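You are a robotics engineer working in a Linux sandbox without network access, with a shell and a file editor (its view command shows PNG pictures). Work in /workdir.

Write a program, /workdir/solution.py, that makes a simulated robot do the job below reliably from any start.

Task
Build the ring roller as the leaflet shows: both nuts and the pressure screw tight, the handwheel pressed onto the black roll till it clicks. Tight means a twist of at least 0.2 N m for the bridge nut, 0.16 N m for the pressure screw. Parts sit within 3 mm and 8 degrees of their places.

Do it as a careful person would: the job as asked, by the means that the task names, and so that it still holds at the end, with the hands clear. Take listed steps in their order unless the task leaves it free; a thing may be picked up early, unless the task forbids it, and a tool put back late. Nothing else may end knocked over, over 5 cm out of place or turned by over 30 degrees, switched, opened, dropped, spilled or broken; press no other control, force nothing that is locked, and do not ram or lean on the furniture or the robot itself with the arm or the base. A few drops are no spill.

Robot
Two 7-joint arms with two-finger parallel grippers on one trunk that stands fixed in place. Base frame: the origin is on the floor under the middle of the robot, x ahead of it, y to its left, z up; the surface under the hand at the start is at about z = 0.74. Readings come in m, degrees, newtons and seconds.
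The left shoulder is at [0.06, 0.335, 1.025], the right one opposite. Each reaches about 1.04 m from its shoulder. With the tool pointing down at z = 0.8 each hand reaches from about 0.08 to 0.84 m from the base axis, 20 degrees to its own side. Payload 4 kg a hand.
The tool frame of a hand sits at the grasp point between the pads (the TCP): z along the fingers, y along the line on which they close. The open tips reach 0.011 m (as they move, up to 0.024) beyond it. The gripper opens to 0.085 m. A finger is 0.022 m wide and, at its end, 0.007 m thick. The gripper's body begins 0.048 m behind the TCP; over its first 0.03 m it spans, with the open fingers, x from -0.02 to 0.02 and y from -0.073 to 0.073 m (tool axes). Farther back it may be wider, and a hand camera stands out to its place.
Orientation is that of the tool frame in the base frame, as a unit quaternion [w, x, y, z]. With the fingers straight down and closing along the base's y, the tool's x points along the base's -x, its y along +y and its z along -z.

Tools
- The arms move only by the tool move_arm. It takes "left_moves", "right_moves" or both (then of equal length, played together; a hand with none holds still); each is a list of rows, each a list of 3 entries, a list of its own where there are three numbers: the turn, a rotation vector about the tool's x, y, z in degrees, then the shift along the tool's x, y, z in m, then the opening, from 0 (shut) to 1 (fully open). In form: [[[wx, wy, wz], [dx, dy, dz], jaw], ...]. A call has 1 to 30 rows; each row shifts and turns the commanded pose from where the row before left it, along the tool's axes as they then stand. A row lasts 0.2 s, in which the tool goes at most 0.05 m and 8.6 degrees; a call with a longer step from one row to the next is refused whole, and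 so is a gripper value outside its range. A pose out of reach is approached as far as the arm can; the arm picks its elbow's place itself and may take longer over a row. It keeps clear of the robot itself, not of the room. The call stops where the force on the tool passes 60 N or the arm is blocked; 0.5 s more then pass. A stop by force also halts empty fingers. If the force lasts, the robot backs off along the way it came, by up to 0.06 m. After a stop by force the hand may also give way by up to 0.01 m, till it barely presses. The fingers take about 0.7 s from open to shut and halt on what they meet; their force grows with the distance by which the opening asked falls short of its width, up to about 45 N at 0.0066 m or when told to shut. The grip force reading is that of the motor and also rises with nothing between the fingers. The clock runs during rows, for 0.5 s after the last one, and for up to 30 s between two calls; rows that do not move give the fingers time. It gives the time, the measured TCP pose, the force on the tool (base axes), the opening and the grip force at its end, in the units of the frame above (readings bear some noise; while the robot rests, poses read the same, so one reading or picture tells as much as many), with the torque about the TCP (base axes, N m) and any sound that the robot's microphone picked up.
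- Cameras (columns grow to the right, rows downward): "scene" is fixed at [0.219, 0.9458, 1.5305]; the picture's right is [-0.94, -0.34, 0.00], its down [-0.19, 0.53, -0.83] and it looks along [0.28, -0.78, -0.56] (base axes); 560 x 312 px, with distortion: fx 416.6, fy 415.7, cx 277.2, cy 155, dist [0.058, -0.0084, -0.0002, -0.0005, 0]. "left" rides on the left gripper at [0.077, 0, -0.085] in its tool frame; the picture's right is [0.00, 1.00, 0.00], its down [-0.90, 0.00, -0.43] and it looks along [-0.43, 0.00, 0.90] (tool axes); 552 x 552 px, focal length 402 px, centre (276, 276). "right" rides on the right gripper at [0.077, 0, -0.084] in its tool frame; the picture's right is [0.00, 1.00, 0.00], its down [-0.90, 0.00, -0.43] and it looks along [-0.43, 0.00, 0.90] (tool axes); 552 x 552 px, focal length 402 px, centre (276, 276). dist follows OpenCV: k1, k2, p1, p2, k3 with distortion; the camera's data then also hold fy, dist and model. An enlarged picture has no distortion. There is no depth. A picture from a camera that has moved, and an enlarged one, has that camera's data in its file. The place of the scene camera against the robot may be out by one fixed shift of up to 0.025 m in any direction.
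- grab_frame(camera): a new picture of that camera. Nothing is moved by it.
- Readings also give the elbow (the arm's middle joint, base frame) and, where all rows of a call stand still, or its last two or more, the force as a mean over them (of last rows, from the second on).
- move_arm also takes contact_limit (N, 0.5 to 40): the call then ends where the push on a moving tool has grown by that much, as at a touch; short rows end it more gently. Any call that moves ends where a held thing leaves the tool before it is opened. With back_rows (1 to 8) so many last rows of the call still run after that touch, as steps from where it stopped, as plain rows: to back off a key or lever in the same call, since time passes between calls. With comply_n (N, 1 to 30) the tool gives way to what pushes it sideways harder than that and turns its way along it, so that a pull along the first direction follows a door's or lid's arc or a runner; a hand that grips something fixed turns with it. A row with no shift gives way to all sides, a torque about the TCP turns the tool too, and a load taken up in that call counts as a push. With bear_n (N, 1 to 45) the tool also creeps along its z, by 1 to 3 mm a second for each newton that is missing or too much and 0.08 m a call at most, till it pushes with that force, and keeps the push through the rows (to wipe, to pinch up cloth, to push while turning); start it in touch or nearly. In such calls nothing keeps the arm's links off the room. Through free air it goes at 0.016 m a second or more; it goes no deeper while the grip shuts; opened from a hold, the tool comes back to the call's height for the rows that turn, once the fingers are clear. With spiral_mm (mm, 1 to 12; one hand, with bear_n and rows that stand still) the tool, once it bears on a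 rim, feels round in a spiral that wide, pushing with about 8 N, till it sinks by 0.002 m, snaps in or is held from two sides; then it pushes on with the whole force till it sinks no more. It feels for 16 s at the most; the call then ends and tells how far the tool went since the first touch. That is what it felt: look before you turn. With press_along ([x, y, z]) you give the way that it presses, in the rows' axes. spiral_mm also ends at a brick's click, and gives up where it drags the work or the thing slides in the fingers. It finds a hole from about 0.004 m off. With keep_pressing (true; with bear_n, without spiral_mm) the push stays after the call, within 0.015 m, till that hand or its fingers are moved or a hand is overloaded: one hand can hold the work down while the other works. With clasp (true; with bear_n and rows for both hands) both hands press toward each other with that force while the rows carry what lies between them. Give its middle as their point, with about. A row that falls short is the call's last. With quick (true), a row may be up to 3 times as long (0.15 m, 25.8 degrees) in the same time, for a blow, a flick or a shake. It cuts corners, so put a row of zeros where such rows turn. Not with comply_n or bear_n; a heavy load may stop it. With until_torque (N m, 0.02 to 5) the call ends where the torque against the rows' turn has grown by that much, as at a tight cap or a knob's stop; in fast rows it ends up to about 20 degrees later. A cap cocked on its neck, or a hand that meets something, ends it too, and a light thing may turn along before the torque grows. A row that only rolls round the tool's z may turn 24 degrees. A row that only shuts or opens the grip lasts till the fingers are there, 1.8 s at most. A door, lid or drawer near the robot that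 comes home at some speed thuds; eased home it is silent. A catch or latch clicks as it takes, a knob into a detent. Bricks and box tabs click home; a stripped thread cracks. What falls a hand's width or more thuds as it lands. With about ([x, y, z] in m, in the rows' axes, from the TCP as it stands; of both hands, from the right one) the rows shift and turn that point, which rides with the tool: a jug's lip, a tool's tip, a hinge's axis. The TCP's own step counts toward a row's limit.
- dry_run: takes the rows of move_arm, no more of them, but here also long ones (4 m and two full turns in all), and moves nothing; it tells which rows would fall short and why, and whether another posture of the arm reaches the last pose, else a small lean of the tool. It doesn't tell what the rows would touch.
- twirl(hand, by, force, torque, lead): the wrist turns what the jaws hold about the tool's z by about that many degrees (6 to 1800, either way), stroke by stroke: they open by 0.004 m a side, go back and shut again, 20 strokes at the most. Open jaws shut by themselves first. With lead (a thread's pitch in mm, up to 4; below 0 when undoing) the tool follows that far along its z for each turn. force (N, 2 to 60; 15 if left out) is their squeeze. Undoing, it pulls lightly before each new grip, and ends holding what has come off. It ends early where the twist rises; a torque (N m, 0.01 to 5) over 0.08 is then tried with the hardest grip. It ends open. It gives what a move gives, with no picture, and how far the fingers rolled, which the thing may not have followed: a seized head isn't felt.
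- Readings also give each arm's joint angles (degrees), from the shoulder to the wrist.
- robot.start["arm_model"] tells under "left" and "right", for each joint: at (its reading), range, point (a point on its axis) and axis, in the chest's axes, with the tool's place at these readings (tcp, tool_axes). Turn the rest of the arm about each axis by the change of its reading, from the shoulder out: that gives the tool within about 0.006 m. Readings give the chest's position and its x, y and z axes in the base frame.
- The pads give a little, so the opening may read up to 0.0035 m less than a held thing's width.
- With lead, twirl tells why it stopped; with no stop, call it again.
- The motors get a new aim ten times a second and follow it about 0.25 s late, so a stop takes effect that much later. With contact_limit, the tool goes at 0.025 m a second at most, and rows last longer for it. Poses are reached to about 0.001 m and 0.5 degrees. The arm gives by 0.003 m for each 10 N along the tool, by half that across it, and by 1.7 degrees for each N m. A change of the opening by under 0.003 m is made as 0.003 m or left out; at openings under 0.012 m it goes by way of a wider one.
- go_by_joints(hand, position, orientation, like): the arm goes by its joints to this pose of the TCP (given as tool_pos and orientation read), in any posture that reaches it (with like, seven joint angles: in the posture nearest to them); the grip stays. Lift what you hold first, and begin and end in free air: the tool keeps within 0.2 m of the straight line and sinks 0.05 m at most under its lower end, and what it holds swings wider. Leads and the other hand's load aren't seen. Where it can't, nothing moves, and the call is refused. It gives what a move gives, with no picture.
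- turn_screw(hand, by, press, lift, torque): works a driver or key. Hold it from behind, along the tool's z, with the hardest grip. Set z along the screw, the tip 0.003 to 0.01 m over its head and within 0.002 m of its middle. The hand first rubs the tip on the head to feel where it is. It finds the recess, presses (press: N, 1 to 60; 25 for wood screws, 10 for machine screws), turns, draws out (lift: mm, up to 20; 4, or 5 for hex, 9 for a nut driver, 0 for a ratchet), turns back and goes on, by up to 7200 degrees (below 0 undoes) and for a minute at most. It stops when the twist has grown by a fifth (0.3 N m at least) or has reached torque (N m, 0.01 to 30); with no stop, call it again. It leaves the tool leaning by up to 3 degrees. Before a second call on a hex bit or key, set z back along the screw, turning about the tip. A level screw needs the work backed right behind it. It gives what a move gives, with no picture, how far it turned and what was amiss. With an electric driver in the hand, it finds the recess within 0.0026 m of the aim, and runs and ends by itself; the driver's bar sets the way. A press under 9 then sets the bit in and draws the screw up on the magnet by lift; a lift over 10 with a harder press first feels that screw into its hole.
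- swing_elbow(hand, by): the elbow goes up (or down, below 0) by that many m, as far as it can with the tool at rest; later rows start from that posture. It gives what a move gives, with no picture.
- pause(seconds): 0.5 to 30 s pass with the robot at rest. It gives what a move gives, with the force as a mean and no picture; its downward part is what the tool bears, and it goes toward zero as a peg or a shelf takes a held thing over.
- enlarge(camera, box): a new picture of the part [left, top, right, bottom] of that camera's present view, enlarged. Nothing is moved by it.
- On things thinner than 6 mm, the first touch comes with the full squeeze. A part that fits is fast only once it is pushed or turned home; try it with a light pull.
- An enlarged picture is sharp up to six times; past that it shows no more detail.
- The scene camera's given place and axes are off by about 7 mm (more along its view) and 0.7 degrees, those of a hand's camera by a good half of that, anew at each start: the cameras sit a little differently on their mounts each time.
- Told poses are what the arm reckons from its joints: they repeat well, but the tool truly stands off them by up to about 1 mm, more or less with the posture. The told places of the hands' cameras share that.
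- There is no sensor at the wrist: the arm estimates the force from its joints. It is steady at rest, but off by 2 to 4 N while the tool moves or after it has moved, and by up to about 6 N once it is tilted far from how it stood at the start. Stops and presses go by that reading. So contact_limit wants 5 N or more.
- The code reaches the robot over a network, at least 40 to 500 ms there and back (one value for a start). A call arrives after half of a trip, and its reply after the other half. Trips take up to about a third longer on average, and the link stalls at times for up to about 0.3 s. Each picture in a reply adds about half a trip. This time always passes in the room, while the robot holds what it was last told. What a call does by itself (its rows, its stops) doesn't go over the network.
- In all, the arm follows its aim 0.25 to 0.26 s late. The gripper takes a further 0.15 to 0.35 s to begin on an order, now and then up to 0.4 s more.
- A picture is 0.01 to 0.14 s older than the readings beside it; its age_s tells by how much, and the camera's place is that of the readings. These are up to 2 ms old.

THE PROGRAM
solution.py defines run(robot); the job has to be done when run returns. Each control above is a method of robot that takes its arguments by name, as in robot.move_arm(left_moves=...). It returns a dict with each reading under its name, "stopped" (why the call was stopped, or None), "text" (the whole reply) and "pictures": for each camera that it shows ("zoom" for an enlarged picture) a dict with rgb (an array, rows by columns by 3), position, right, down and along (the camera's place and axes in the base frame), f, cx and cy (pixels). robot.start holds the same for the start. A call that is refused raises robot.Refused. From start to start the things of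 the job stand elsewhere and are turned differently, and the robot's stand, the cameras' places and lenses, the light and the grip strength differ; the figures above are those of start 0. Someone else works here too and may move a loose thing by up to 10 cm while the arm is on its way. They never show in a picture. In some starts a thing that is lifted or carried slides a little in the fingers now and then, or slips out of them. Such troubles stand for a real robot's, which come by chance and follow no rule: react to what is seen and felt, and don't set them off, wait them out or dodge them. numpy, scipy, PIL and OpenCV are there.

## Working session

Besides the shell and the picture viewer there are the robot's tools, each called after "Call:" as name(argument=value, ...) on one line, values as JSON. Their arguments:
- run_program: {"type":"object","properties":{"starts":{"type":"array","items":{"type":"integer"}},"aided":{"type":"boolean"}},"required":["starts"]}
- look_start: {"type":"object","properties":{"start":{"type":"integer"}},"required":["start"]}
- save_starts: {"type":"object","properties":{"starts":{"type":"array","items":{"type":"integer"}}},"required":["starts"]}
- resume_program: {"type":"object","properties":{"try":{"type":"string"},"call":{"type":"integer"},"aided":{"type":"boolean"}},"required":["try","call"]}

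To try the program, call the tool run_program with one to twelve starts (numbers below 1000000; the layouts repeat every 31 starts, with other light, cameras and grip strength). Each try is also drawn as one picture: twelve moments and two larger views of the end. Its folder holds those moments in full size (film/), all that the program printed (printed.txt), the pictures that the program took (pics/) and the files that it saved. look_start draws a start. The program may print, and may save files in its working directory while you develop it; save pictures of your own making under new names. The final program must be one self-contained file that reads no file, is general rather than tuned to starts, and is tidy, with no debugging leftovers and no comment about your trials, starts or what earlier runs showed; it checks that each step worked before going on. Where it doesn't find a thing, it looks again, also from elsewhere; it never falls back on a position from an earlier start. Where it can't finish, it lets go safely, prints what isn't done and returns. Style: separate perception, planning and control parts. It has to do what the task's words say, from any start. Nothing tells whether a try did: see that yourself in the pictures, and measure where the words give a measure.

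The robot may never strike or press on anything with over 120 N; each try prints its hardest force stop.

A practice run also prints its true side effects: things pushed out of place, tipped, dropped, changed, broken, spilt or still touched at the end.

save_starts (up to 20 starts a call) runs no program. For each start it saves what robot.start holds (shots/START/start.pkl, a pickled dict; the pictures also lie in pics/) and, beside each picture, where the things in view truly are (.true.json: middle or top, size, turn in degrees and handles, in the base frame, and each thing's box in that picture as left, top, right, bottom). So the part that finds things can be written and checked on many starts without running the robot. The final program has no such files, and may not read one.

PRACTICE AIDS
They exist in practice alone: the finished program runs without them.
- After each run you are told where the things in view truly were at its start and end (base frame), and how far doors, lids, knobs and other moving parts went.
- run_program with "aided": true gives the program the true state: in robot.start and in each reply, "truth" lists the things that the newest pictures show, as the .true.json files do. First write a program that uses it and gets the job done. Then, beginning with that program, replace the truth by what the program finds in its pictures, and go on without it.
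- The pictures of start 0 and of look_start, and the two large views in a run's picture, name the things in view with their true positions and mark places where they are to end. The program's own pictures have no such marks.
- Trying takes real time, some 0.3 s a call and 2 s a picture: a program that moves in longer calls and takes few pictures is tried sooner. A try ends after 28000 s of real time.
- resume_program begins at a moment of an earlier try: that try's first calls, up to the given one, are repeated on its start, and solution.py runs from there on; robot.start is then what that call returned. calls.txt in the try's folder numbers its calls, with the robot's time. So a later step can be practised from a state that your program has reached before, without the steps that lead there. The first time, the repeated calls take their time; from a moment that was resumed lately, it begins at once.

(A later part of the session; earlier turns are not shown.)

```bash
cd /workdir && cat dev/src/30_plan.py
```

```text
# ======================================================================================
# Planning
# ======================================================================================

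UPPER_ARM, FOREARM, HAND_LENGTH, LONGEST_SPAN = 0.4208, 0.3143, 0.3095, 0.725
JOINT_LIMITS = np.radians([(-160, 160), (-120, 120), (-155, 155), (14, 141), (-155, 155),
                           (-114, 114), (-152, 152)])
TIGHT, ROOMY, WIDE = 1.5 * MM, 4.5 * MM, 12 * MM
FINGER_GAPS = np.array([8, 5.5, 3.5]) * MM
LOOK_BACK, CRUISE = 70 * MM, 45 * MM
REGRIP_COST = 12.0
DOWN = turn(X, 180)


class Arm:
    """An arm's kinematics. dislikes are tool poses that have gone badly, and cost more."""

    def __init__(self, model, chest):
        self.at = np.radians(model["at"])
        self.points = apply(chest, model["point"])
        self.axes = unit(model["axis"]) @ chest[:3, :3].T
        self.tool = chest @ pose_of(np.transpose(model["tool_axes"]), model["tcp"])
        self.shoulder = np.r_[self.points[0, :2], self.points[1, 2]]
        self.senses = np.round(self.chain(np.zeros(7))[2].sum(1))
        self.dislikes = []

    def chain(self, joints):
        """The tool's pose, and a point on each joint and its axis."""
        link, points, axes = np.eye(4), [], []
        for point, axis, angle in zip(self.points, self.axes, joints - self.at):
            points.append(link[:3, :3] @ point + link[:3, 3])
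            axes.append(link[:3, :3] @ axis)
            rotation = cv2.Rodrigues(axis * angle)[0]
            link = link @ pose_of(rotation, point - rotation @ point)
        return link @ self.tool, np.array(points), np.array(axes)

    def skeleton(self, joints):
        """Points along the upper arm, the forearm and the hand."""
        tool, points, _ = self.chain(joints)
        bends = [points[1], points[3], points[5], tool[:3, 3]]
        return np.vstack([np.linspace(a, b, 6)[1:] for a, b in zip(bends, bends[1:])])

    def track(self, joints, tools):
        """The joint angles along a path of the tool, as far as the arm can follow it."""
        low, high = np.minimum(JOINT_LIMITS[:, 0], joints), np.maximum(JOINT_LIMITS[:, 1], joints)
        track = []
        for goal in tools:
            for _ in range(3):
                tool, points, axes = self.chain(joints)
                miss = np.r_[vector_of(goal @ inverse(tool)), goal[:3, 3] - tool[:3, 3]]
                rates = np.r_[axes.T, np.cross(axes, tool[:3, 3] - points).T]
                joints = joints + rates.T @ np.linalg.solve(rates @ rates.T + 1e-5 * np.eye(6), miss)
            if np.abs(miss).max() > 0.004 or (joints < low - 0.03).any() or (joints > high + 0.03).any():
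                break
            track.append(joints)
        return track

    def posture(self, tools):
        """The joint angles for each tool pose, with the elbow straight up."""
        out = tools[..., :3, 3] - HAND_LENGTH * tools[..., :3, 2] - self.shoulder
        span = np.linalg.norm(out, axis=-1)
        heading = np.arctan2(out[..., 1], out[..., 0])
        elbow = np.arccos(np.clip((span ** 2 - UPPER_ARM ** 2 - FOREARM ** 2)
                                  / (2 * UPPER_ARM * FOREARM), -1, 1))
        pitch = np.arccos(out[..., 2] / span) - np.arctan2(FOREARM * np.sin(elbow),
                                                           UPPER_ARM + FOREARM * np.cos(elbow))
        side = np.stack([-np.sin(heading), np.cos(heading), 0 * heading], -1)
        forearm = np.cross(side, Z) * np.sin(pitch + elbow)[..., None] + np.multiply.outer(
            np.cos(pitch + elbow), Z)
        wrist = np.stack([np.cross(side, forearm), side, forearm], -2) @ tools[..., :3, :3]
        return self.senses * np.stack([
            heading, pitch, 0 * pitch, elbow, np.arctan2(wrist[..., 1, 2], wrist[..., 0, 2]),
            np.arccos(np.clip(wrist[..., 2, 2], -1, 1)),
            np.arctan2(-wrist[..., 2, 1], wrist[..., 2, 0])], -1)

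    def strain(self, tools):
        """A cost for each tool pose: infinite where the arm can't take it."""
        _, _, _, elbow, roll, bend, twist = np.moveaxis(np.abs(np.degrees(self.posture(tools))), -1, 0)
        out = tools[..., :2, 3] - HAND_LENGTH * tools[..., :2, 2] - self.shoulder[:2]
        cost = np.maximum([(41 - elbow) / 7, (elbow - 122) / 5, (roll - 60) / 20, (bend - 95) / 5,
                           (35 - bend) / 8, (twist - 90) / 15], 0).sum(0)
        cost += np.maximum(-np.sign(self.shoulder[1]) * tools[..., 1, 3] - 0.12, 0) / 0.08
        for other in self.dislikes:
            near = np.linalg.norm(tools[..., :3, 3] - other[:3, 3], axis=-1) < 0.05
            cost += near * (1.5 + 4 * (np.sum(tools[..., :3, :3] * other[:3, :3], (-1, -2)) > 2.75))
        fine = ((elbow > 20.5) & (elbow < 137) & (roll < 105) & (bend > 18) & (bend < 108)
                & (twist < 140) & (np.linalg.norm(out, axis=-1) > 0.26))
        return np.where(fine, cost, np.inf)

    def within_reach(self, tool):
        """The tool pose, leaned about the tool's centre if the arm is too short for it."""
        back = self.shoulder - tool[:3, 3]
        length = np.linalg.norm(back)
        cosine = (length ** 2 + HAND_LENGTH ** 2 - LONGEST_SPAN ** 2) / (2 * length * HAND_LENGTH)
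        excess = angle_between(-tool[:3, 2], back) - np.degrees(np.arccos(np.clip(cosine, -1, 1)))
        lean = turn(np.cross(back, tool[:3, 2]), max(excess, 0))
        return pose_of(lean[:3, :3] @ tool[:3, :3], tool[:3, 3])


@functools.cache
def skin(solid, spacing):
    """Points all over a solid's surface, its corners among them."""
    points = []
    for piece in solid.pieces:
        for triangle in piece[ConvexHull(piece).simplices]:
            count = int(2 * np.linalg.norm(triangle - np.roll(triangle, 1, 0), axis=1).max() / spacing) + 1
            shares = np.argwhere(np.add.outer(np.arange(count + 1), np.arange(count + 1)) <= count)
            points.append(triangle[0] + shares / count @ (triangle[1:] - triangle[0]))
    points = np.vstack(points)
    points = points[np.unique(np.round(points / spacing) + 0.0, axis=0, return_index=True)[1]]
    points = np.vstack(solid.pieces + [points])
    return points[solid.gap(points) > -MM].astype(np.float32)


def finger_skin(opening):
    millimetres = int(round(min(opening, FULL_OPENING) / MM))
    return np.vstack([skin(fingers(millimetres), 7 * MM), skin(PALM, 7 * MM)])


@functools.lru_cache(maxsize=400)
def relief(solid, pose_bytes, margin):
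    """The heights of a solid's top, grown by a margin, as (window of the map, heights)."""
    pose, patches = np.frombuffer(pose_bytes).reshape(4, 4), []
    for piece, faces in zip(solid.pieces, solid.faces):
        corners = apply(pose, piece)
        low, high = (np.clip(np.round((end - Terrain.CORNER) / MM), 0, Terrain.CELLS - 1).astype(int)
                     for end in (corners.min(0)[:2] - margin, corners.max(0)[:2] + margin))
        x, y = (Terrain.CORNER[k] + MM * np.arange(low[k], high[k] + 1) for k in (0, 1))
        top = np.full((len(x), len(y)), corners[:, 2].max() + margin)
        bottom = np.full_like(top, -1)
        for normal, offset in zip(faces[:, :3] @ pose[:3, :3].T, faces[:, 3]):
            room = np.subtract.outer(margin - offset + normal @ pose[:3, 3] - normal[0] * x, normal[1] * y)
            if normal[2] >= 0:
                top = np.minimum(top, room / max(normal[2], 1e-6))
            else:
                bottom = np.maximum(bottom, room / min(normal[2], -1e-6))
        patches.append((np.s_[low[0]:high[0] + 1, low[1]:high[1] + 1],
                        np.where(top >= bottom, top, -1).astype(np.float32)))
    return patches


class Terrain:
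    """The heights of all that is on the bench, to the millimetre, for keeping clear of it."""
    CORNER, CELLS = np.array([-0.85, -0.4]), np.array([1500, 1000])

    def __init__(self, bench, without=()):
        self.back = inverse(bench.origin)
        self.bodies = [(BOARD, bench.origin)] + bench.bodies(without)
        self._maps = {}

    def heights(self, margin):
        if margin not in self._maps:
            heights = np.full(self.CELLS, CRUISE if margin == WIDE else TABLE_LEVEL - MM + margin,
                              np.float32)
            for solid, pose in self.bodies:
                for window, top in relief(solid, (self.back @ pose).tobytes(), margin):
                    np.maximum(heights[window], top, out=heights[window])
            right, behind = ((WALLS - 0.03 - self.CORNER) / MM).astype(int)
            heights[right:], heights[:, behind:] = 9, 9
            self._maps[margin] = heights
        return self._maps[margin]

    def shortfall(self, poses, points, margin):
        """For each pose, how far it has to rise for the points that ride with it to keep the
        margin; below zero if they keep it already."""
        poses = (self.back @ np.reshape(poses, (-1, 4, 4))).astype(np.float32)
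        heights, rises = self.heights(margin), [np.zeros(0)]
        for start in range(0, len(poses), 500):
            batch = poses[start:start + 500]
            spots = batch[:, :3, :3] @ np.asarray(points, np.float32).T + batch[:, :3, 3:]
            i, j = (np.clip(((spots[:, k] - float(self.CORNER[k])) * 1000 + 0.5).astype(np.int32),
                            0, self.CELLS[k] - 1) for k in (0, 1))
            rises.append((heights[i, j] - spots[:, 2]).max(1))
        return np.concatenate(rises)

    def clear(self, poses, points, margin):
        return self.shortfall(poses, points, margin) < 0

    def fits_hand(self, tools, width, gap=FINGER_GAPS[-1], margin=TIGHT):
        """For each tool pose, whether the hand has room to shut on and let go of that width."""
        tools = np.reshape(tools, (-1, 4, 4))
        fits = np.ones(len(tools), bool)
        for points, room in ((finger_skin(width), margin), (skin(HAND_BODY, 16 * MM), 8 * MM),
                             (finger_skin(width + 2 * gap), margin)):
            fits[fits] = self.clear(tools[fits], points, room)
        return fits

    def in_sight(self, tools, targets):
        """For each tool pose, whether nothing stands between its camera and its target."""
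        eyes = (np.reshape(tools, (-1, 4, 4)) @ CAMERA_IN_TOOL)[:, :3, 3]
        spots = np.tile(np.eye(4), (12, len(eyes), 1, 1))
        spots[..., :3, 3] = targets + (np.linspace(0.015, 0.125, 12)[:, None, None]
                                       * unit(eyes - targets))
        return self.clear(spots, [0 * Z], TIGHT).reshape(12, -1).all(0)

    def opening_for(self, tool, width):
        """The widest of the usual openings round a part that the hand has room for."""
        gap = next((gap for gap in FINGER_GAPS if self.fits_hand(tool, width, gap, ROOMY / 2)[0]),
                   FINGER_GAPS[-1])
        return min(width + 2 * gap, FULL_OPENING)

    def fits_arm(self, skeleton):
        local = apply(self.back, skeleton[:-4])
        return bool((local[:, :2] < WALLS - 0.09).all()
                    and self.clear(np.eye(4), skeleton[:-4] - 0.09 * Z, WIDE)[0])


@dataclasses.dataclass
class Grasps:
    """Ways to hold a part: the tool's poses in its axes, the widths, and how poor each is."""
    poses: np.ndarray
    widths: np.ndarray
    costs: np.ndarray


@functools.cache
def grasps_of(kind):
    """All grasps in which the pads cover enough of the part's gripping faces."""
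    found = []
    for closing, width, patches in kind.grips:
        across = np.abs(np.cross(closing, Z))
        spots = MM * np.array([u * across + z * Z for (u0, u1), (z0, z1) in patches
                               for u in np.arange(u0, u1 + 0.1) for z in np.arange(z0, z1 + 0.1)])
        middle, inset = spots.mean(0), (2.5 if kind.turned else 1.0) * MM
        for angle, sign in itertools.product(range(0, 360, 10), (1, -1)):
            ahead = apply(turn(closing, angle), -Z)
            axes = np.array([np.cross(sign * closing, ahead), sign * closing, ahead])
            local = (spots - middle) @ axes.T
            for aside, past in MM * np.array(list(itertools.product((0, -6, 6), (0, 1.5, 3, 4.5, 6.5, 9)))):
                inward = np.minimum(past - local[:, 2], PAD_HALF_WIDTH - np.abs(local[:, 0] - aside))
                held = inward >= inset
                spread = np.sqrt(local[held].var(0).sum()) if held.any() else 0
                if spread > 1.7 * MM:
                    position = middle + aside * axes[0] + (past - tip_reach(width * MM)) * ahead
                    cost = (8 * MM / spread + 8 * MM / inward[held].mean() + abs(aside) / (8 * MM)
                            + np.linalg.norm(local[held].mean(0)) / (6 * MM))
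                    found.append((pose_of(axes.T, position), width * MM, cost))
    poses, widths, costs = (np.array(column) for column in zip(*found))
    return Grasps(poses, widths, costs - costs.min())


def alike(kind, pose, step=10):
    """The poses in which a part looks and fits just as in this one."""
    if kind.turned:
        up = pose[2, :3]
        pose = pose @ turn(Z, np.degrees(np.arctan2(up[1], up[0])) * (np.hypot(*up[:2]) > 0.01))
    poses = [pose @ turn(Z, spin) for spin in range(0, 360, step if kind.turned else 180)]
    return np.array(poses + [other @ turn(Y, 180) for other in poses if kind is IDLER])


@dataclasses.dataclass
class Goal:
    """A pose to take a part to: a seat, or a place to put it down and take a new grip."""
    pose: np.ndarray
    seat: Seat = None
    costs: np.ndarray = None
    tools: np.ndarray = None


def holds(kind, grasps, pose, arms, terrain=None, seat=None):
    """For each arm and grasp, the cost and the tool pose of holding a part in that pose.

    Without a terrain, the part is taken to lie on open, level ground.
    """
    tools = alike(kind, pose, 10 if terrain else 30)[:, None] @ grasps.poses
    tilts = np.degrees(np.arccos(np.clip(-tools[..., 2, 2], -1, 1)))
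    variant, grasp = np.nonzero(tilts < 63)
    tried, tilts = tools[variant, grasp], tilts[variant, grasp]
    shifts = [np.eye(4), shift(z=seat.depth + 0.03 if seat else 0.03)]
    if seat and seat.pitch:
        shifts += [pose @ turn(Z, angle) @ inverse(pose) for angle in (-35, 35)]
    strains = np.array([np.max([arm.strain(by @ tried) for by in shifts]
                               + [arm.strain(tried @ shift(z=-LOOK_BACK * (not seat)))], 0)
                        for arm in arms])
    strains += (tilts / 22) ** 2
    if seat and seat.pitch:
        strains += np.where(tilts > 3, 2 * REGRIP_COST + tilts / 2, 0)
    for width in np.unique(grasps.widths):
        rows = np.flatnonzero((grasps.widths[grasp] == width) & np.isfinite(strains).any(0))
        if terrain:
            fits = terrain.fits_hand(tried[rows], width)
            cramped = ~terrain.fits_hand(tried[rows[fits]], width, FINGER_GAPS[1], ROOMY)
            strains[:, rows[fits][cramped]] += 1.5
            if seat:
                hidden = ~terrain.in_sight(shift(z=seat.depth) @ tried[rows],
                                           apply(pose, kind.shape.middle) + 0.012 * Z)
                strains[:, rows[hidden]] += 3
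        else:
            corners = np.vstack([fingers(int(width / MM)).corners, HAND_BODY.corners + 6 * MM * Z])
            depth = (tried[rows, 2, :3] @ corners.T).min(1) + tried[rows, 2, 3]
            fits = depth > lowest(kind.shape, pose) + TIGHT - MM
        strains[:, rows[~fits]] = np.inf
    costs = np.full((len(arms),) + tools.shape[:2], np.inf)
    costs[:, variant, grasp] = strains
    return costs.min(1), tools[costs.argmin(1), np.arange(len(grasps.poses))]


def free_spots(kind, bench, terrain):
    """Some spots of the board, near the frame's front, with room for a part and the fingers."""
    room = kind.shape.radius + 0.025
    pad = np.vstack([circle(radius, 3 * MM, 40) for radius in np.arange(0, room, 0.008)])
    spots = np.array([bench.origin @ shift(x, y) for x in np.arange(-0.36, 0.37, 0.03)
                      for y in np.arange(BOARD_SPAN[0, 1] + room - 0.01, BOARD_SPAN[1, 1] - room, 0.02)])
    before_frame, chosen = apply(bench.origin, (0, -0.13, 0)), []
    for spot in sorted(spots[terrain.clear(spots, pad, TIGHT)][:, :3, 3],
                       key=lambda spot: np.linalg.norm(spot - before_frame)):
        if len(chosen) < 5 and all(np.linalg.norm(spot - other) > 0.11 for other in chosen):
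            chosen.append(spot)
    return chosen


def berths(kind, bench, terrain):
    """The free places where a part can be put down for a new grip."""
    if kind in (IDLER, DRIVE, WHEEL):
        cradles = ([at(370, -105, 29) @ TO_BACK] if kind is WHEEL
                   else [at(x, 58, 24) @ way for x in CRADLES for way in (TO_FRONT, TO_BACK)])
        return [Goal(bench.origin @ place) for place in cradles
                if terrain.clear(bench.origin @ place, [(0, 0, 0.005)], TIGHT)[0]]
    goals = [Goal(rested(kind.shape, pose_of(bench.origin[:3, :3]) @ turn(Z, yaw) @ rest, spot))
             for spot in free_spots(kind, bench, terrain) for rest in kind.berths
             for yaw in range(0, 360 if rest is not UPRIGHT else 1 if kind.turned else 180, 45)]
    if kind is SCREW and bench.host(IN_STAND) is not None:
        goals.append(Goal(bench.host(IN_STAND) @ IN_STAND.place, IN_STAND))
    return goals


@dataclasses.dataclass
class Leg:
    """One carry of a part: which arm, where it grips and how wide, and where the part goes."""
    cost: float
    arm: int
    tool: np.ndarray
    width: float
    goal: Goal
    end: np.ndarray


def first_leg(part, seat, bench, arms):
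    """The first carry on the cheapest way of a part into a seat; None if there is no way."""
    kind, grasps, terrain = part.kind, grasps_of(part.kind), Terrain(bench, [part])
    goals = [Goal(bench.host(seat) @ seat.place, seat)]
    goals[0].costs, goals[0].tools = holds(kind, grasps, goals[0].pose, arms, terrain, seat)
    if part.caught:
        pick_costs, picks = 0, shift(*(part.pose - goals[0].pose)[:3, 3]) @ goals[0].tools
    else:
        pick_costs, picks = holds(kind, grasps, part.pose, arms, terrain)
    if (pick_costs + grasps.costs + goals[0].costs).min() > REGRIP_COST + 2 and not part.caught:
        for goal in berths(kind, bench, terrain):
            goal.costs = holds(kind, grasps, goal.pose, arms)[0]
            goals.append(goal)
    while True:
        costs = np.array([goal.costs for goal in goals])
        to_go = np.r_[0, np.full(len(goals) - 1, np.inf)]
        for _ in range(3):
            onward = (costs + to_go[:, None, None]).min(0) + grasps.costs
            to_go[1:] = (costs[1:] + onward).min((1, 2), initial=np.inf) + REGRIP_COST
        totals = pick_costs + grasps.costs + costs + to_go[:, None, None]
        index, arm, grasp = np.unravel_index(totals.argmin(), totals.shape)
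        goal = goals[index]
        if np.isinf(totals.min()):
            return None
        if goal.tools is not None:
            return Leg(totals.min(), arm, picks[arm, grasp], grasps.widths[grasp], goal,
                       goal.tools[arm, grasp])
        goal.costs, goal.tools = holds(kind, grasps, goal.pose, arms, terrain, goal.seat)


def place_to_let_go(part, tool, width, bench, arm):
    """A pose in which a part can be put down as the tool holds it: in a berth if it can be,
    else with the tool much as it is."""
    kind, terrain, grip = part.kind, Terrain(bench, [part]), inverse(tool) @ part.pose
    grasp, options = Grasps(inverse(grip)[None], np.array([width]), np.zeros(1)), []
    for goal in berths(kind, bench, terrain):
        costs, tools = holds(kind, grasp, goal.pose, [arm], terrain)
        if not goal.seat:
            options.append((costs.item() + 3 * (goal.pose[2, 2] < 0.9), tools[0, 0] @ grip))
    for spot, yaw in itertools.product(free_spots(kind, bench, terrain), range(0, 360, 45)):
        there = rested(kind.shape, turn(Z, yaw) @ pose_of(part.pose[:3, :3]), spot) @ inverse(grip)
        rise = max(terrain.shortfall(there, whole_hand(width + 0.016), TIGHT)[0], 0)
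        options.append((arm.strain(there) + 12 + rise / MM, moved(there, rise * Z) @ grip))
    return min(options, key=lambda option: option[0])[1]


def suits(part, grip, width, target, bench, arm, seat):
    """Whether a part can be brought to the target in its seat with the grip that it has."""
    tool = target @ inverse(grip)
    leans = seat.pitch and angle_between(tool[:3, 2], -Z) > 25
    return bool(not leans and np.isfinite(arm.strain(np.array([tool, moved(tool, seat.depth * Z)]))).all()
                and Terrain(bench, [part]).fits_hand(tool, width, margin=0.5 * MM)[0])


def wound(pose, centre, degrees, pitch=0.0):
    """A pose turned clockwise about the upright through the centre, down a thread."""
    return shift(*centre - pitch * degrees / 360 * Z) @ turn(Z, -degrees) @ shift(*-centre) @ pose


def stroke(arm, joints, tools, width, terrain, other_arm):
    """As many of the tool poses, from the first on, as the arm can take without meeting anything."""
    count = 0
    for tool, angles in zip(tools, arm.track(joints, tools)):
        skeleton = arm.skeleton(angles)
        if not (terrain.fits_hand(tool, width, margin=0.0)[0] and terrain.fits_arm(skeleton)
                and cdist(skeleton, other_arm).min() > 0.17):
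            break
        count += 1
    return tools[:count]


def rows_between(start, end, step=0.04):
    """How many rows of a move it takes from one pose to another."""
    return max(distance(start, end) / step, angle_apart(start, end) / 8)


def straight(start, end, step=0.04):
    """The poses, a row apart, along the straight way from start to end."""
    count = int(rows_between(start, end, step)) + 1
    return [blend(start, end, (k + 1) / count) for k in range(count)]


def respaced(poses, rows):
    """The same way, from its first pose to its last, in even steps of at most so many rows."""
    marks = np.cumsum([0] + [rows_between(a, b) + 1e-9 for a, b in zip(poses, poses[1:])])
    places = np.interp(np.linspace(0, marks[-1], int(marks[-1] / rows) + 2), marks, range(len(poses)))
    firsts = np.minimum(places.astype(int), len(poses) - 2)
    return [blend(poses[k], poses[k + 1], place - k) for k, place in zip(firsts, places)]


def roof(heights):
    """The lowest line without a dip that lies on or over the heights and their neighbours."""
    heights = maximum_filter1d(heights, 3)
    spots = np.r_[np.c_[np.arange(len(heights)), heights], [(0, -1), (len(heights) - 1, -1)]]
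    ridge = np.sort(ConvexHull(spots).vertices)[:-2]
    return np.interp(np.arange(len(heights)), ridge, heights[ridge])


def arch(arm, poses, points, terrain):
    """The way raised till the points that ride with the tool keep clear; None if it can't be."""
    for _ in range(4):
        rises = terrain.shortfall(poses, points, WIDE)
        if rises.max() <= 0:
            return poses
        if rises.max() > 0.35:
            break
        lifts = roof(np.maximum(rises + 2 * MM, 0))
        poses = [arm.within_reach(moved(pose, lift * Z)) for pose, lift in zip(poses, lifts)]
    return None


def plan_path(arm, joints, start, end, points, terrain, other_arm):
    """A way for the tool, up, over and down, on which the points that ride with it and the
    arm keep clear of the bench and of the other arm's skeleton; None if there is none."""
    goal = arm.posture(end)
    swept = [arm.chain(joints + share * (goal - joints))[0] for share in np.linspace(0, 1, 13)]
    swept = respaced([start] + swept[1:-1] + [end], 0.4)
    bows = np.sin(np.linspace(0, np.pi, len(swept)))
    outward = unit((start[:3, 3] + end[:3, 3] - 2 * arm.shoulder) * (1, 1, 0))
    for bulge in (0, -0.06, 0.06, -0.13, 0.13, -0.2):
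        over = arch(arm, [arm.within_reach(moved(pose, bow * bulge * outward))
                          for pose, bow in zip(swept, bows)], points, terrain)
        if over is None:
            continue
        up, down = ([arm.within_reach(step) for step in
                     respaced([pose, pose_of(pose[:3, :3], top[:3, 3])], 0.9)[:-1]] + [top]
                    for pose, top in ((start, over[0]), (end, over[-1])))
        path = (up[1:] * (distance(start, over[0]) > MM) + respaced(over, 0.98)
                + down[::-1] * (distance(end, over[-1]) > MM))
        path = [step for a, b in zip([start] + path, path) for step in straight(a, b, 0.045)]
        track = arm.track(joints, path)
        if len(track) == len(path) and all(
                terrain.fits_arm(skeleton) and cdist(skeleton, other_arm).min() > 0.17
                for skeleton in map(arm.skeleton, track[2:])):
            return path
    return None


@functools.cache
def hand_attitudes():
    return np.array([turn(Z, heading) @ turn(Y, lean) @ turn(Z, roll - heading) @ DOWN
                     for lean in (0, 18, 36, 52) for heading in range(0, 360 if lean else 1, 30)
                     for roll in range(0, 360, 30)])


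def viewpoints(arm, tool, target, ranges, towards, terrain):
    """Tool poses from which the camera has a target in free view, and their costs.

    The camera is to look about in the direction towards, from the first of the ranges.
    """
    cameras = hand_attitudes() @ CAMERA_IN_TOOL
    sights = cameras[:, :3, :3] @ unit((0, -0.25, 1))
    askew = np.degrees(np.arccos(np.clip(sights @ unit(towards), -1, 1)))
    tools, costs = np.tile(hand_attitudes(), (len(ranges), 1, 1, 1)), []
    for k, reach in enumerate(ranges):
        tools[k, :, :3, 3] = target - reach * sights - cameras[:, :3, 3]
        costs.append(arm.strain(tools[k]) + (askew / 18) ** 2 + 1.5 * k)
    tools, costs = tools.reshape(-1, 4, 4), np.concatenate(costs)
    costs += np.arccos(np.clip((np.sum(tools[:, :3, :3] * tool[:3, :3], (1, 2)) - 1) / 2, -1, 1))
    costs += 3 * np.linalg.norm(tools[:, :3, 3] - tool[:3, 3], axis=1)
    usable = np.isfinite(costs)
    usable[usable] = terrain.clear(tools[usable] @ shift(z=0.02), whole_hand(FULL_OPENING), WIDE)
    return tools[usable], costs[usable]


def whole_hand(opening):
    return np.vstack([finger_skin(opening), skin(HAND_BODY, 16 * MM)])


def lane_of(arm, joints, goal):
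    """Points in the room that an arm sweeps on its way to a tool pose."""
    return np.vstack([arm.skeleton(step) for step in np.linspace(joints, arm.posture(goal), 6)])


def resting_places(arm, lane, bench):
    """Tool poses in which an arm is out of the other's lane and off the walls, best first."""
    places = []
    for heading in np.sign(arm.shoulder[1]) * np.arange(-30, 111, 10):
        pose = shift(*arm.shoulder[:2], bench.origin[2, 3] + 0.3) @ turn(Z, heading) @ shift(0.36) @ DOWN
        if (apply(inverse(bench.origin), pose[:3, 3])[:2] < WALLS - 0.19).all():
            skeleton = arm.skeleton(arm.posture(pose))
            room = min(cdist(skeleton, lane).min(), 0.4) + min(distance(pose, bench.origin), 0.7) / 4
            places.append((abs(heading) / 2000 - room, len(places), pose))
    return [pose for _, _, pose in sorted(places)]
```

```bash
cd /workdir && cat dev/src/40_hand.py
```

```text
# ======================================================================================
# Control
# ======================================================================================


class Setback(Exception):
    """A move did not go as planned; the job looks again and tries anew."""


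class DeadEnd(Setback):
    """There is no part that could be taken."""


class Slip(Setback):
    """A part has fallen out of the fingers."""

    def __init__(self, part, point):
        super().__init__(f"the {part.kind.name} slipped out of the fingers")
        self.part, self.point = part, point


class Hand:
    """One arm with its gripper and camera. readings is shared with the other hand."""

    def __init__(self, robot, side, readings):
        self.robot, self.side, self.readings = robot, side, readings
        chest = pose_of(np.transpose(readings["chest axes"]), readings["chest position"])
        self.arm = Arm(readings["arm_model"][side], chest)
        self.lens = View(readings["pictures"][side])
        self.camera = inverse(self.pose) @ self.lens.told
        self.mount, self.tint, self.calibrated = np.eye(4), np.zeros(2), False
        self.aim, self.samples = self.pose, 1
        self.opening = FULL_OPENING
        self.load, self.grip, self.grip_width = None, None, 0.0

    def reading(self, name):
        return np.array(self.readings[f"{self.side}_{name}"], float)

    @property
    def pose(self):
        rotation = Rotation.from_quat(np.roll(self.reading("orientation"), -1)).as_matrix()
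        return pose_of(rotation, self.reading("tool_pos"))

    @property
    def width(self):
        return float(self.reading("width"))

    @property
    def joints(self):
        return np.radians(self.reading("joint angles"))

    def call(self, control, **arguments):
        try:
            reply = getattr(self.robot, control)(**arguments)
        except self.robot.Refused as refusal:
            raise Setback(f"{control} was refused: {refusal}") from refusal
        self.readings.update(reply)
        return reply

    def reckon(self, as_told=False):
        """Updates the pose at which the motors aim. The arm settles a little off it each time,
        so the readings are averaged for as long as the arm does as it is told."""
        near = distance(self.aim, self.pose) < 2.5 * MM and angle_apart(self.aim, self.pose) < 1.5
        self.samples = min(self.samples + 1, 6) if as_told and near else 1
        self.aim = blend(self.aim, self.pose, 1 / self.samples)

    def follow(self, poses, openings=None, **options):
        """Moves through the poses, one a row. Gives the last reply."""
        openings = openings or [self.opening] * len(poses)
        for first in range(0, len(poses), 30):
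            rows, way = [], [self.aim] + list(poses[first:first + 30])
            for last, pose, self.opening in zip(way, way[1:], openings[first:]):
                step = inverse(last) @ pose
                rows.append([np.round(np.degrees(vector_of(step)), 4).tolist(),
                             np.round(step[:3, 3], 6).tolist(),
                             float(np.clip(self.opening / FULL_OPENING, 0, 1))])
            reply = self.call("move_arm", **{f"{self.side}_moves": rows}, **options)
            self.aim = way[-1]
            if reply["stopped"]:
                near = int(np.argmin([rows_between(pose, self.pose) for pose in way]))
                self.aim = min(respaced(way[max(near - 1, 0):near + 2], 0.005),
                               key=lambda pose: rows_between(pose, self.pose))
            self.reckon("bear_n" not in options and "measured" not in str(reply["stopped"]))
            if self.load and self.width < 4 * MM:
                part, self.load = self.load, None
                raise Slip(part, self.pose[:3, 3])
            if reply["stopped"]:
                break
        return reply

    def go(self, goal, step=0.04, **options):
        return self.follow(straight(self.aim, goal, step), **options)

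    def lift(self, height):
        return self.go(moved(self.aim, height * Z))

    def raise_elbow(self, always):
        """Swings the elbow back up if it has drifted to one side."""
        upright = self.arm.skeleton(self.arm.posture(self.pose))
        drift = np.linalg.norm(upright - self.arm.skeleton(self.joints), axis=1).max()
        if drift > (0.02 if always else 0.09) and (always or np.isfinite(self.arm.strain(self.pose))):
            self.call("swing_elbow", hand=self.side, by=0.25)
            self.reckon()

    def set_opening(self, opening):
        return self.follow([self.aim], [opening])

    def view(self, around=None):
        """A picture; enlarged to show the points around, if there are any."""
        if around is None:
            view = View(self.call("grab_frame", camera=self.side)["pictures"][self.side])
        else:
            self.lens.camera = self.pose @ self.camera @ self.mount
            pixels, size = self.lens.project(around), int(self.lens.size.min())
            side = int(np.clip(np.ptp(pixels, axis=0).max(), size / 6, size))
            corner = np.clip((pixels.min(0) + pixels.max(0) - side) / 2, 0, size - side).astype(int)
            view = View(self.call("enlarge", camera=self.side,
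                                  box=[*corner.tolist(), *(corner + side).tolist()])["pictures"]["zoom"])
        return self.prepare(view)

    def prepare(self, view):
        """Tells a view of this camera how the camera sits, and that the hand is in its way."""
        view.camera, view.tint = view.told @ self.mount, self.tint
        view.blockers = [(fingers(int(round(min(self.width, FULL_OPENING) / MM))), self.pose),
                         (PALM, self.pose)]
        return view


class Mover:
    """Moves the hands over the bench, one at a time, clear of everything on it."""

    def __init__(self, hands, bench):
        self.hands, self.bench, self.active = hands, bench, None

    def other(self, hand):
        return self.hands[hand is self.hands[0]]

    def travel(self, hand, goal, opening=None):
        other, lane = self.other(hand), lane_of(hand.arm, hand.joints, goal)
        if cdist(other.arm.skeleton(other.joints), lane).min() < 0.25:
            self._reach(other, resting_places(other.arm, lane, self.bench))
        if not self._reach(hand, [goal], opening):
            hand.arm.dislikes.append(goal)
            raise Setback(f"the {hand.side} arm has no clear way")
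        self.active = hand

    def park(self, hand):
        """Takes a hand well away from the frame."""
        self._reach(hand, resting_places(hand.arm, self.bench.origin[None, :3, 3], self.bench))

    def _reach(self, hand, goals, opening=None):
        """Goes to the first of the goals to which there is a way."""
        opening = hand.opening if opening is None else opening
        terrain, other = Terrain(self.bench, [hand.load]), self.other(hand)
        points = [whole_hand(max(opening, hand.width))]
        if hand.load:
            points.append(apply(hand.grip, skin(hand.load.kind.shape, 7 * MM)))
        for attempt in range(2):
            hand.raise_elbow(always=attempt > 0)
            for goal in goals:
                path = plan_path(hand.arm, hand.joints, hand.aim, goal, np.vstack(points), terrain,
                                 other.arm.skeleton(other.joints))
                if path:
                    wait = len(path) // 3
                    reply = hand.follow(path, [hand.opening] * wait + [opening] * (len(path) - wait))
                    if reply["stopped"] or distance(hand.pose, goal) > 0.02:
                        raise Setback(f"the {hand.side} arm fell short: {reply['stopped']}")
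                    return True
        return False


class Scout:
    """Looks for things with the hands' cameras, and keeps the bench up to date."""

    def __init__(self, mover):
        self.mover, self.hands, self.bench = mover, mover.hands, mover.bench
        self.lead = self.bench.origin[:3, 3]

    def aim(self, target, ranges, towards=-Z, hands=None, unlike=()):
        """Brings a camera to bear on a target, with the hand turned unlike the given poses.
        Gives the hand, or None if none gets there."""
        for _ in range(8):
            terrain, options = Terrain(self.bench), []
            for hand in hands or [hand for hand in self.hands if hand.calibrated]:
                tools, costs = viewpoints(hand.arm, hand.pose, target, ranges,
                                          self.bench.origin[:3, :3] @ towards, terrain)
                for pose in unlike:
                    costs += 12 * np.exp(np.sum(tools[:, :3, :3] * pose[:3, :3], (1, 2)) - 3)
                    costs += 3 * np.exp(8 * (tools[:, :3, 2] @ pose[:3, 2] - 1))
                if len(costs):
                    options.append((costs.min() + 2 * (hand is not self.mover.active), hand,
                                    tools[costs.argmin()]))
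            if not options:
                break
            _, hand, tool = min(options, key=lambda option: option[0])
            try:
                self.mover.travel(hand, tool, FULL_OPENING)
                return hand
            except Setback:
                hand.arm.dislikes.append(tool)
        return None

    def get_ready(self):
        """Calibrates the cameras and finds the leaflet. Gives the hands that can be used."""
        nearest_first = sorted(self.hands, key=lambda hand: np.linalg.norm(hand.arm.shoulder - self.lead))
        for hand in nearest_first * 2:
            self.calibrate(hand)
        self.find_leaflet()
        return [hand for hand in self.hands if hand.calibrated]

    def calibrate(self, hand):
        """Finds how a hand's camera sits, from views of the frame. The first hand to do so
        also fixes the frame's place."""
        bench, sightings, poses = self.bench, [], []
        first, level = not self.mover.other(hand).calibrated, TABLE_HEIGHT - TABLE_LEVEL
        while not hand.calibrated and len(sightings) < 4 and len(poses) < 8:
            if not self.aim(apply(bench.origin, (0, 0, 0.04)), (0.3, 0.37, 0.45), (0, 0.4, -1), [hand], poses):
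                break
            poses.append(hand.pose)
            view = hand.view(apply(bench.origin, FRAME.shape.corners * 1.3) if sightings else None)
            if not sightings:
                hand.tint = view.tint = board_tint(view, bench.origin)
            seen, score = sight_frame(view, bench)
            if score > SURE:
                sightings.append((view, seen))
                if first:
                    guess = pose_of(righted(seen, seen[:3, 2], 0 * Z)[:3, :3], (*seen[:2, 3], level))
                    hand.mount, bench.origin = calibrate(sightings, guess, 0.02)
                else:
                    hand.mount, _ = calibrate(sightings, bench.origin, MM)
        hand.calibrated |= len(sightings) >= 2 + first

    def find_leaflet(self):
        for aside in (0, 0.5, -0.5):
            hand = self.aim(apply(self.bench.origin, (0, 0.17, 0.02)), (0.45, 0.55), (aside, 1, -1.2))
            if hand:
                pose, score = find_leaflet(hand.view(), self.bench)
                if score > LIKELY:
                    self.bench.leaflet = pose
                    return

    def lose(self, part, point):
        """Forgets a part; the search for it is to begin at the point."""
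        self.bench.parts.remove(part)
        self.lead = self.bench.floor(point)

    def search(self):
        """Looks over the bench, outward from the lead, till every part is accounted for."""
        bench = self.bench
        grid = itertools.product(*(np.arange(low + 0.015, high, 0.03) for low, high in WORK_SPAN.T))
        cells = np.array([bench.floor(apply(bench.origin, (x, y, 0))) + 0.012 * Z for x, y in grid])
        cells = cells[LEAFLET.gap(apply(inverse(bench.leaflet), cells)) > 0.005]
        for towards in ((0, 0.1, -1), (0.6, 0.5, -1), (-0.6, 0.3, -1), (0, -0.5, -1)):
            unseen, last, riddles = cells, self.lead, []
            while bench.missing() and len(unseen):
                crowd = (cdist(unseen, unseen) < 0.14).sum(1) / 60 * (len(unseen) < len(cells))
                last = unseen[np.argmax(crowd - np.linalg.norm(unseen - last, axis=1)
                                        - np.linalg.norm(unseen - self.lead, axis=1))]
                unseen = unseen[np.linalg.norm(unseen - last, axis=1) > 0.07]
                hand = self.aim(last, (0.36, 0.3, 0.45), towards)
                if hand:
                    view = hand.view()
                    riddles += self.take_stock(hand, view)
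                    unseen = unseen[~in_free_view(view, unseen)]
            for colour, point in sorted(riddles, key=lambda riddle: np.linalg.norm(riddle[1] - self.lead))[:6]:
                if any(kind.colour == colour for kind in bench.missing()):
                    self.look_at(point, np.array(towards) * (-1, 1, 1) + (0.4, 0.2, 0))

    def look_at(self, point, towards=(0, 0.1, -1)):
        """Takes stock of what lies round a point."""
        hand = self.aim(point, (0.25, 0.32), towards)
        if hand:
            self.take_stock(hand, hand.view())

    def take_stock(self, hand, view):
        """Forgets the loose parts that are gone from a view, and notes those new in it.
        Gives the patches that remain unexplained, as (colour, point)."""
        bench, riddles = self.bench, []
        bench.parts = [part for part in bench.parts
                       if part.seat or part.caught or not is_gone(view, bench, part)]
        for colour, point, radius in strange_patches(view, bench):
            wanted = colour != "grey" or any(kind.colour == colour for kind in bench.missing())
            if wanted and in_free_view(view, point[None])[0]:
                close = hand.view(point + (radius + 0.014) * np.vstack([np.eye(3), -np.eye(3)]))
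                if not self.identify(close, colour, point, radius):
                    riddles.append((colour, point))
        return riddles

    def identify(self, view, colour, point, radius):
        """Notes the parts that make up a patch of colour. Gives whether they explain it."""
        bench = self.bench
        kinds = [kind for kind in LOOSE_KINDS
                 if kind.colour == colour and (kind in bench.missing() or bench.loose(kind))]
        for _ in range(3 * bool(kinds)):
            merit, kind, pose = recognise(view, bench, kinds, footings(view, bench, point), radius)
            if merit < (LIKELY if kind in bench.missing() else SURE):
                break
            if kind not in bench.missing():
                bench.parts.remove(min(bench.loose(kind), key=lambda part: distance(part.pose, pose)))
            bench.parts.append(Part(kind, pose))
            rest = [patch for patch in strange_patches(view, bench, [colour])
                    if np.linalg.norm(patch[1] - point) < radius]
            if not rest:
                return True
            _, point, radius = rest[0]
        return False


def find_bench(robot, hands):
    """Finds the frame roughly, bringing the hands closer together if no camera shows it."""
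    level = TABLE_HEIGHT - TABLE_LEVEL
    views = [View(robot.start["pictures"]["scene"])]
    views += [hand.prepare(View(robot.start["pictures"][hand.side])) for hand in hands]
    for attempt in range(6):
        found = [find_frame(view, level) for view in views]
        contrast, pose = max(found[1:] if max(found[1][0], found[2][0]) > SURE else found,
                             key=lambda result: result[0])
        if contrast > SURE:
            return Bench(pose)
        hand, other = hands[attempt % 2], hands[1 - attempt % 2]
        towards = (other.pose[:3, 3] - hand.pose[:3, 3]) * (1, 1, 0)
        step = unit(towards) * np.clip(np.linalg.norm(towards) - 0.35, 0, 0.16)
        hand.go(moved(hand.aim, step + 0.04 * Z))
        views = [View(hand.call("grab_frame", camera="scene")["pictures"]["scene"])]
        views += [each.view() for each in hands]
    raise Setback("the frame is nowhere to be seen")
```

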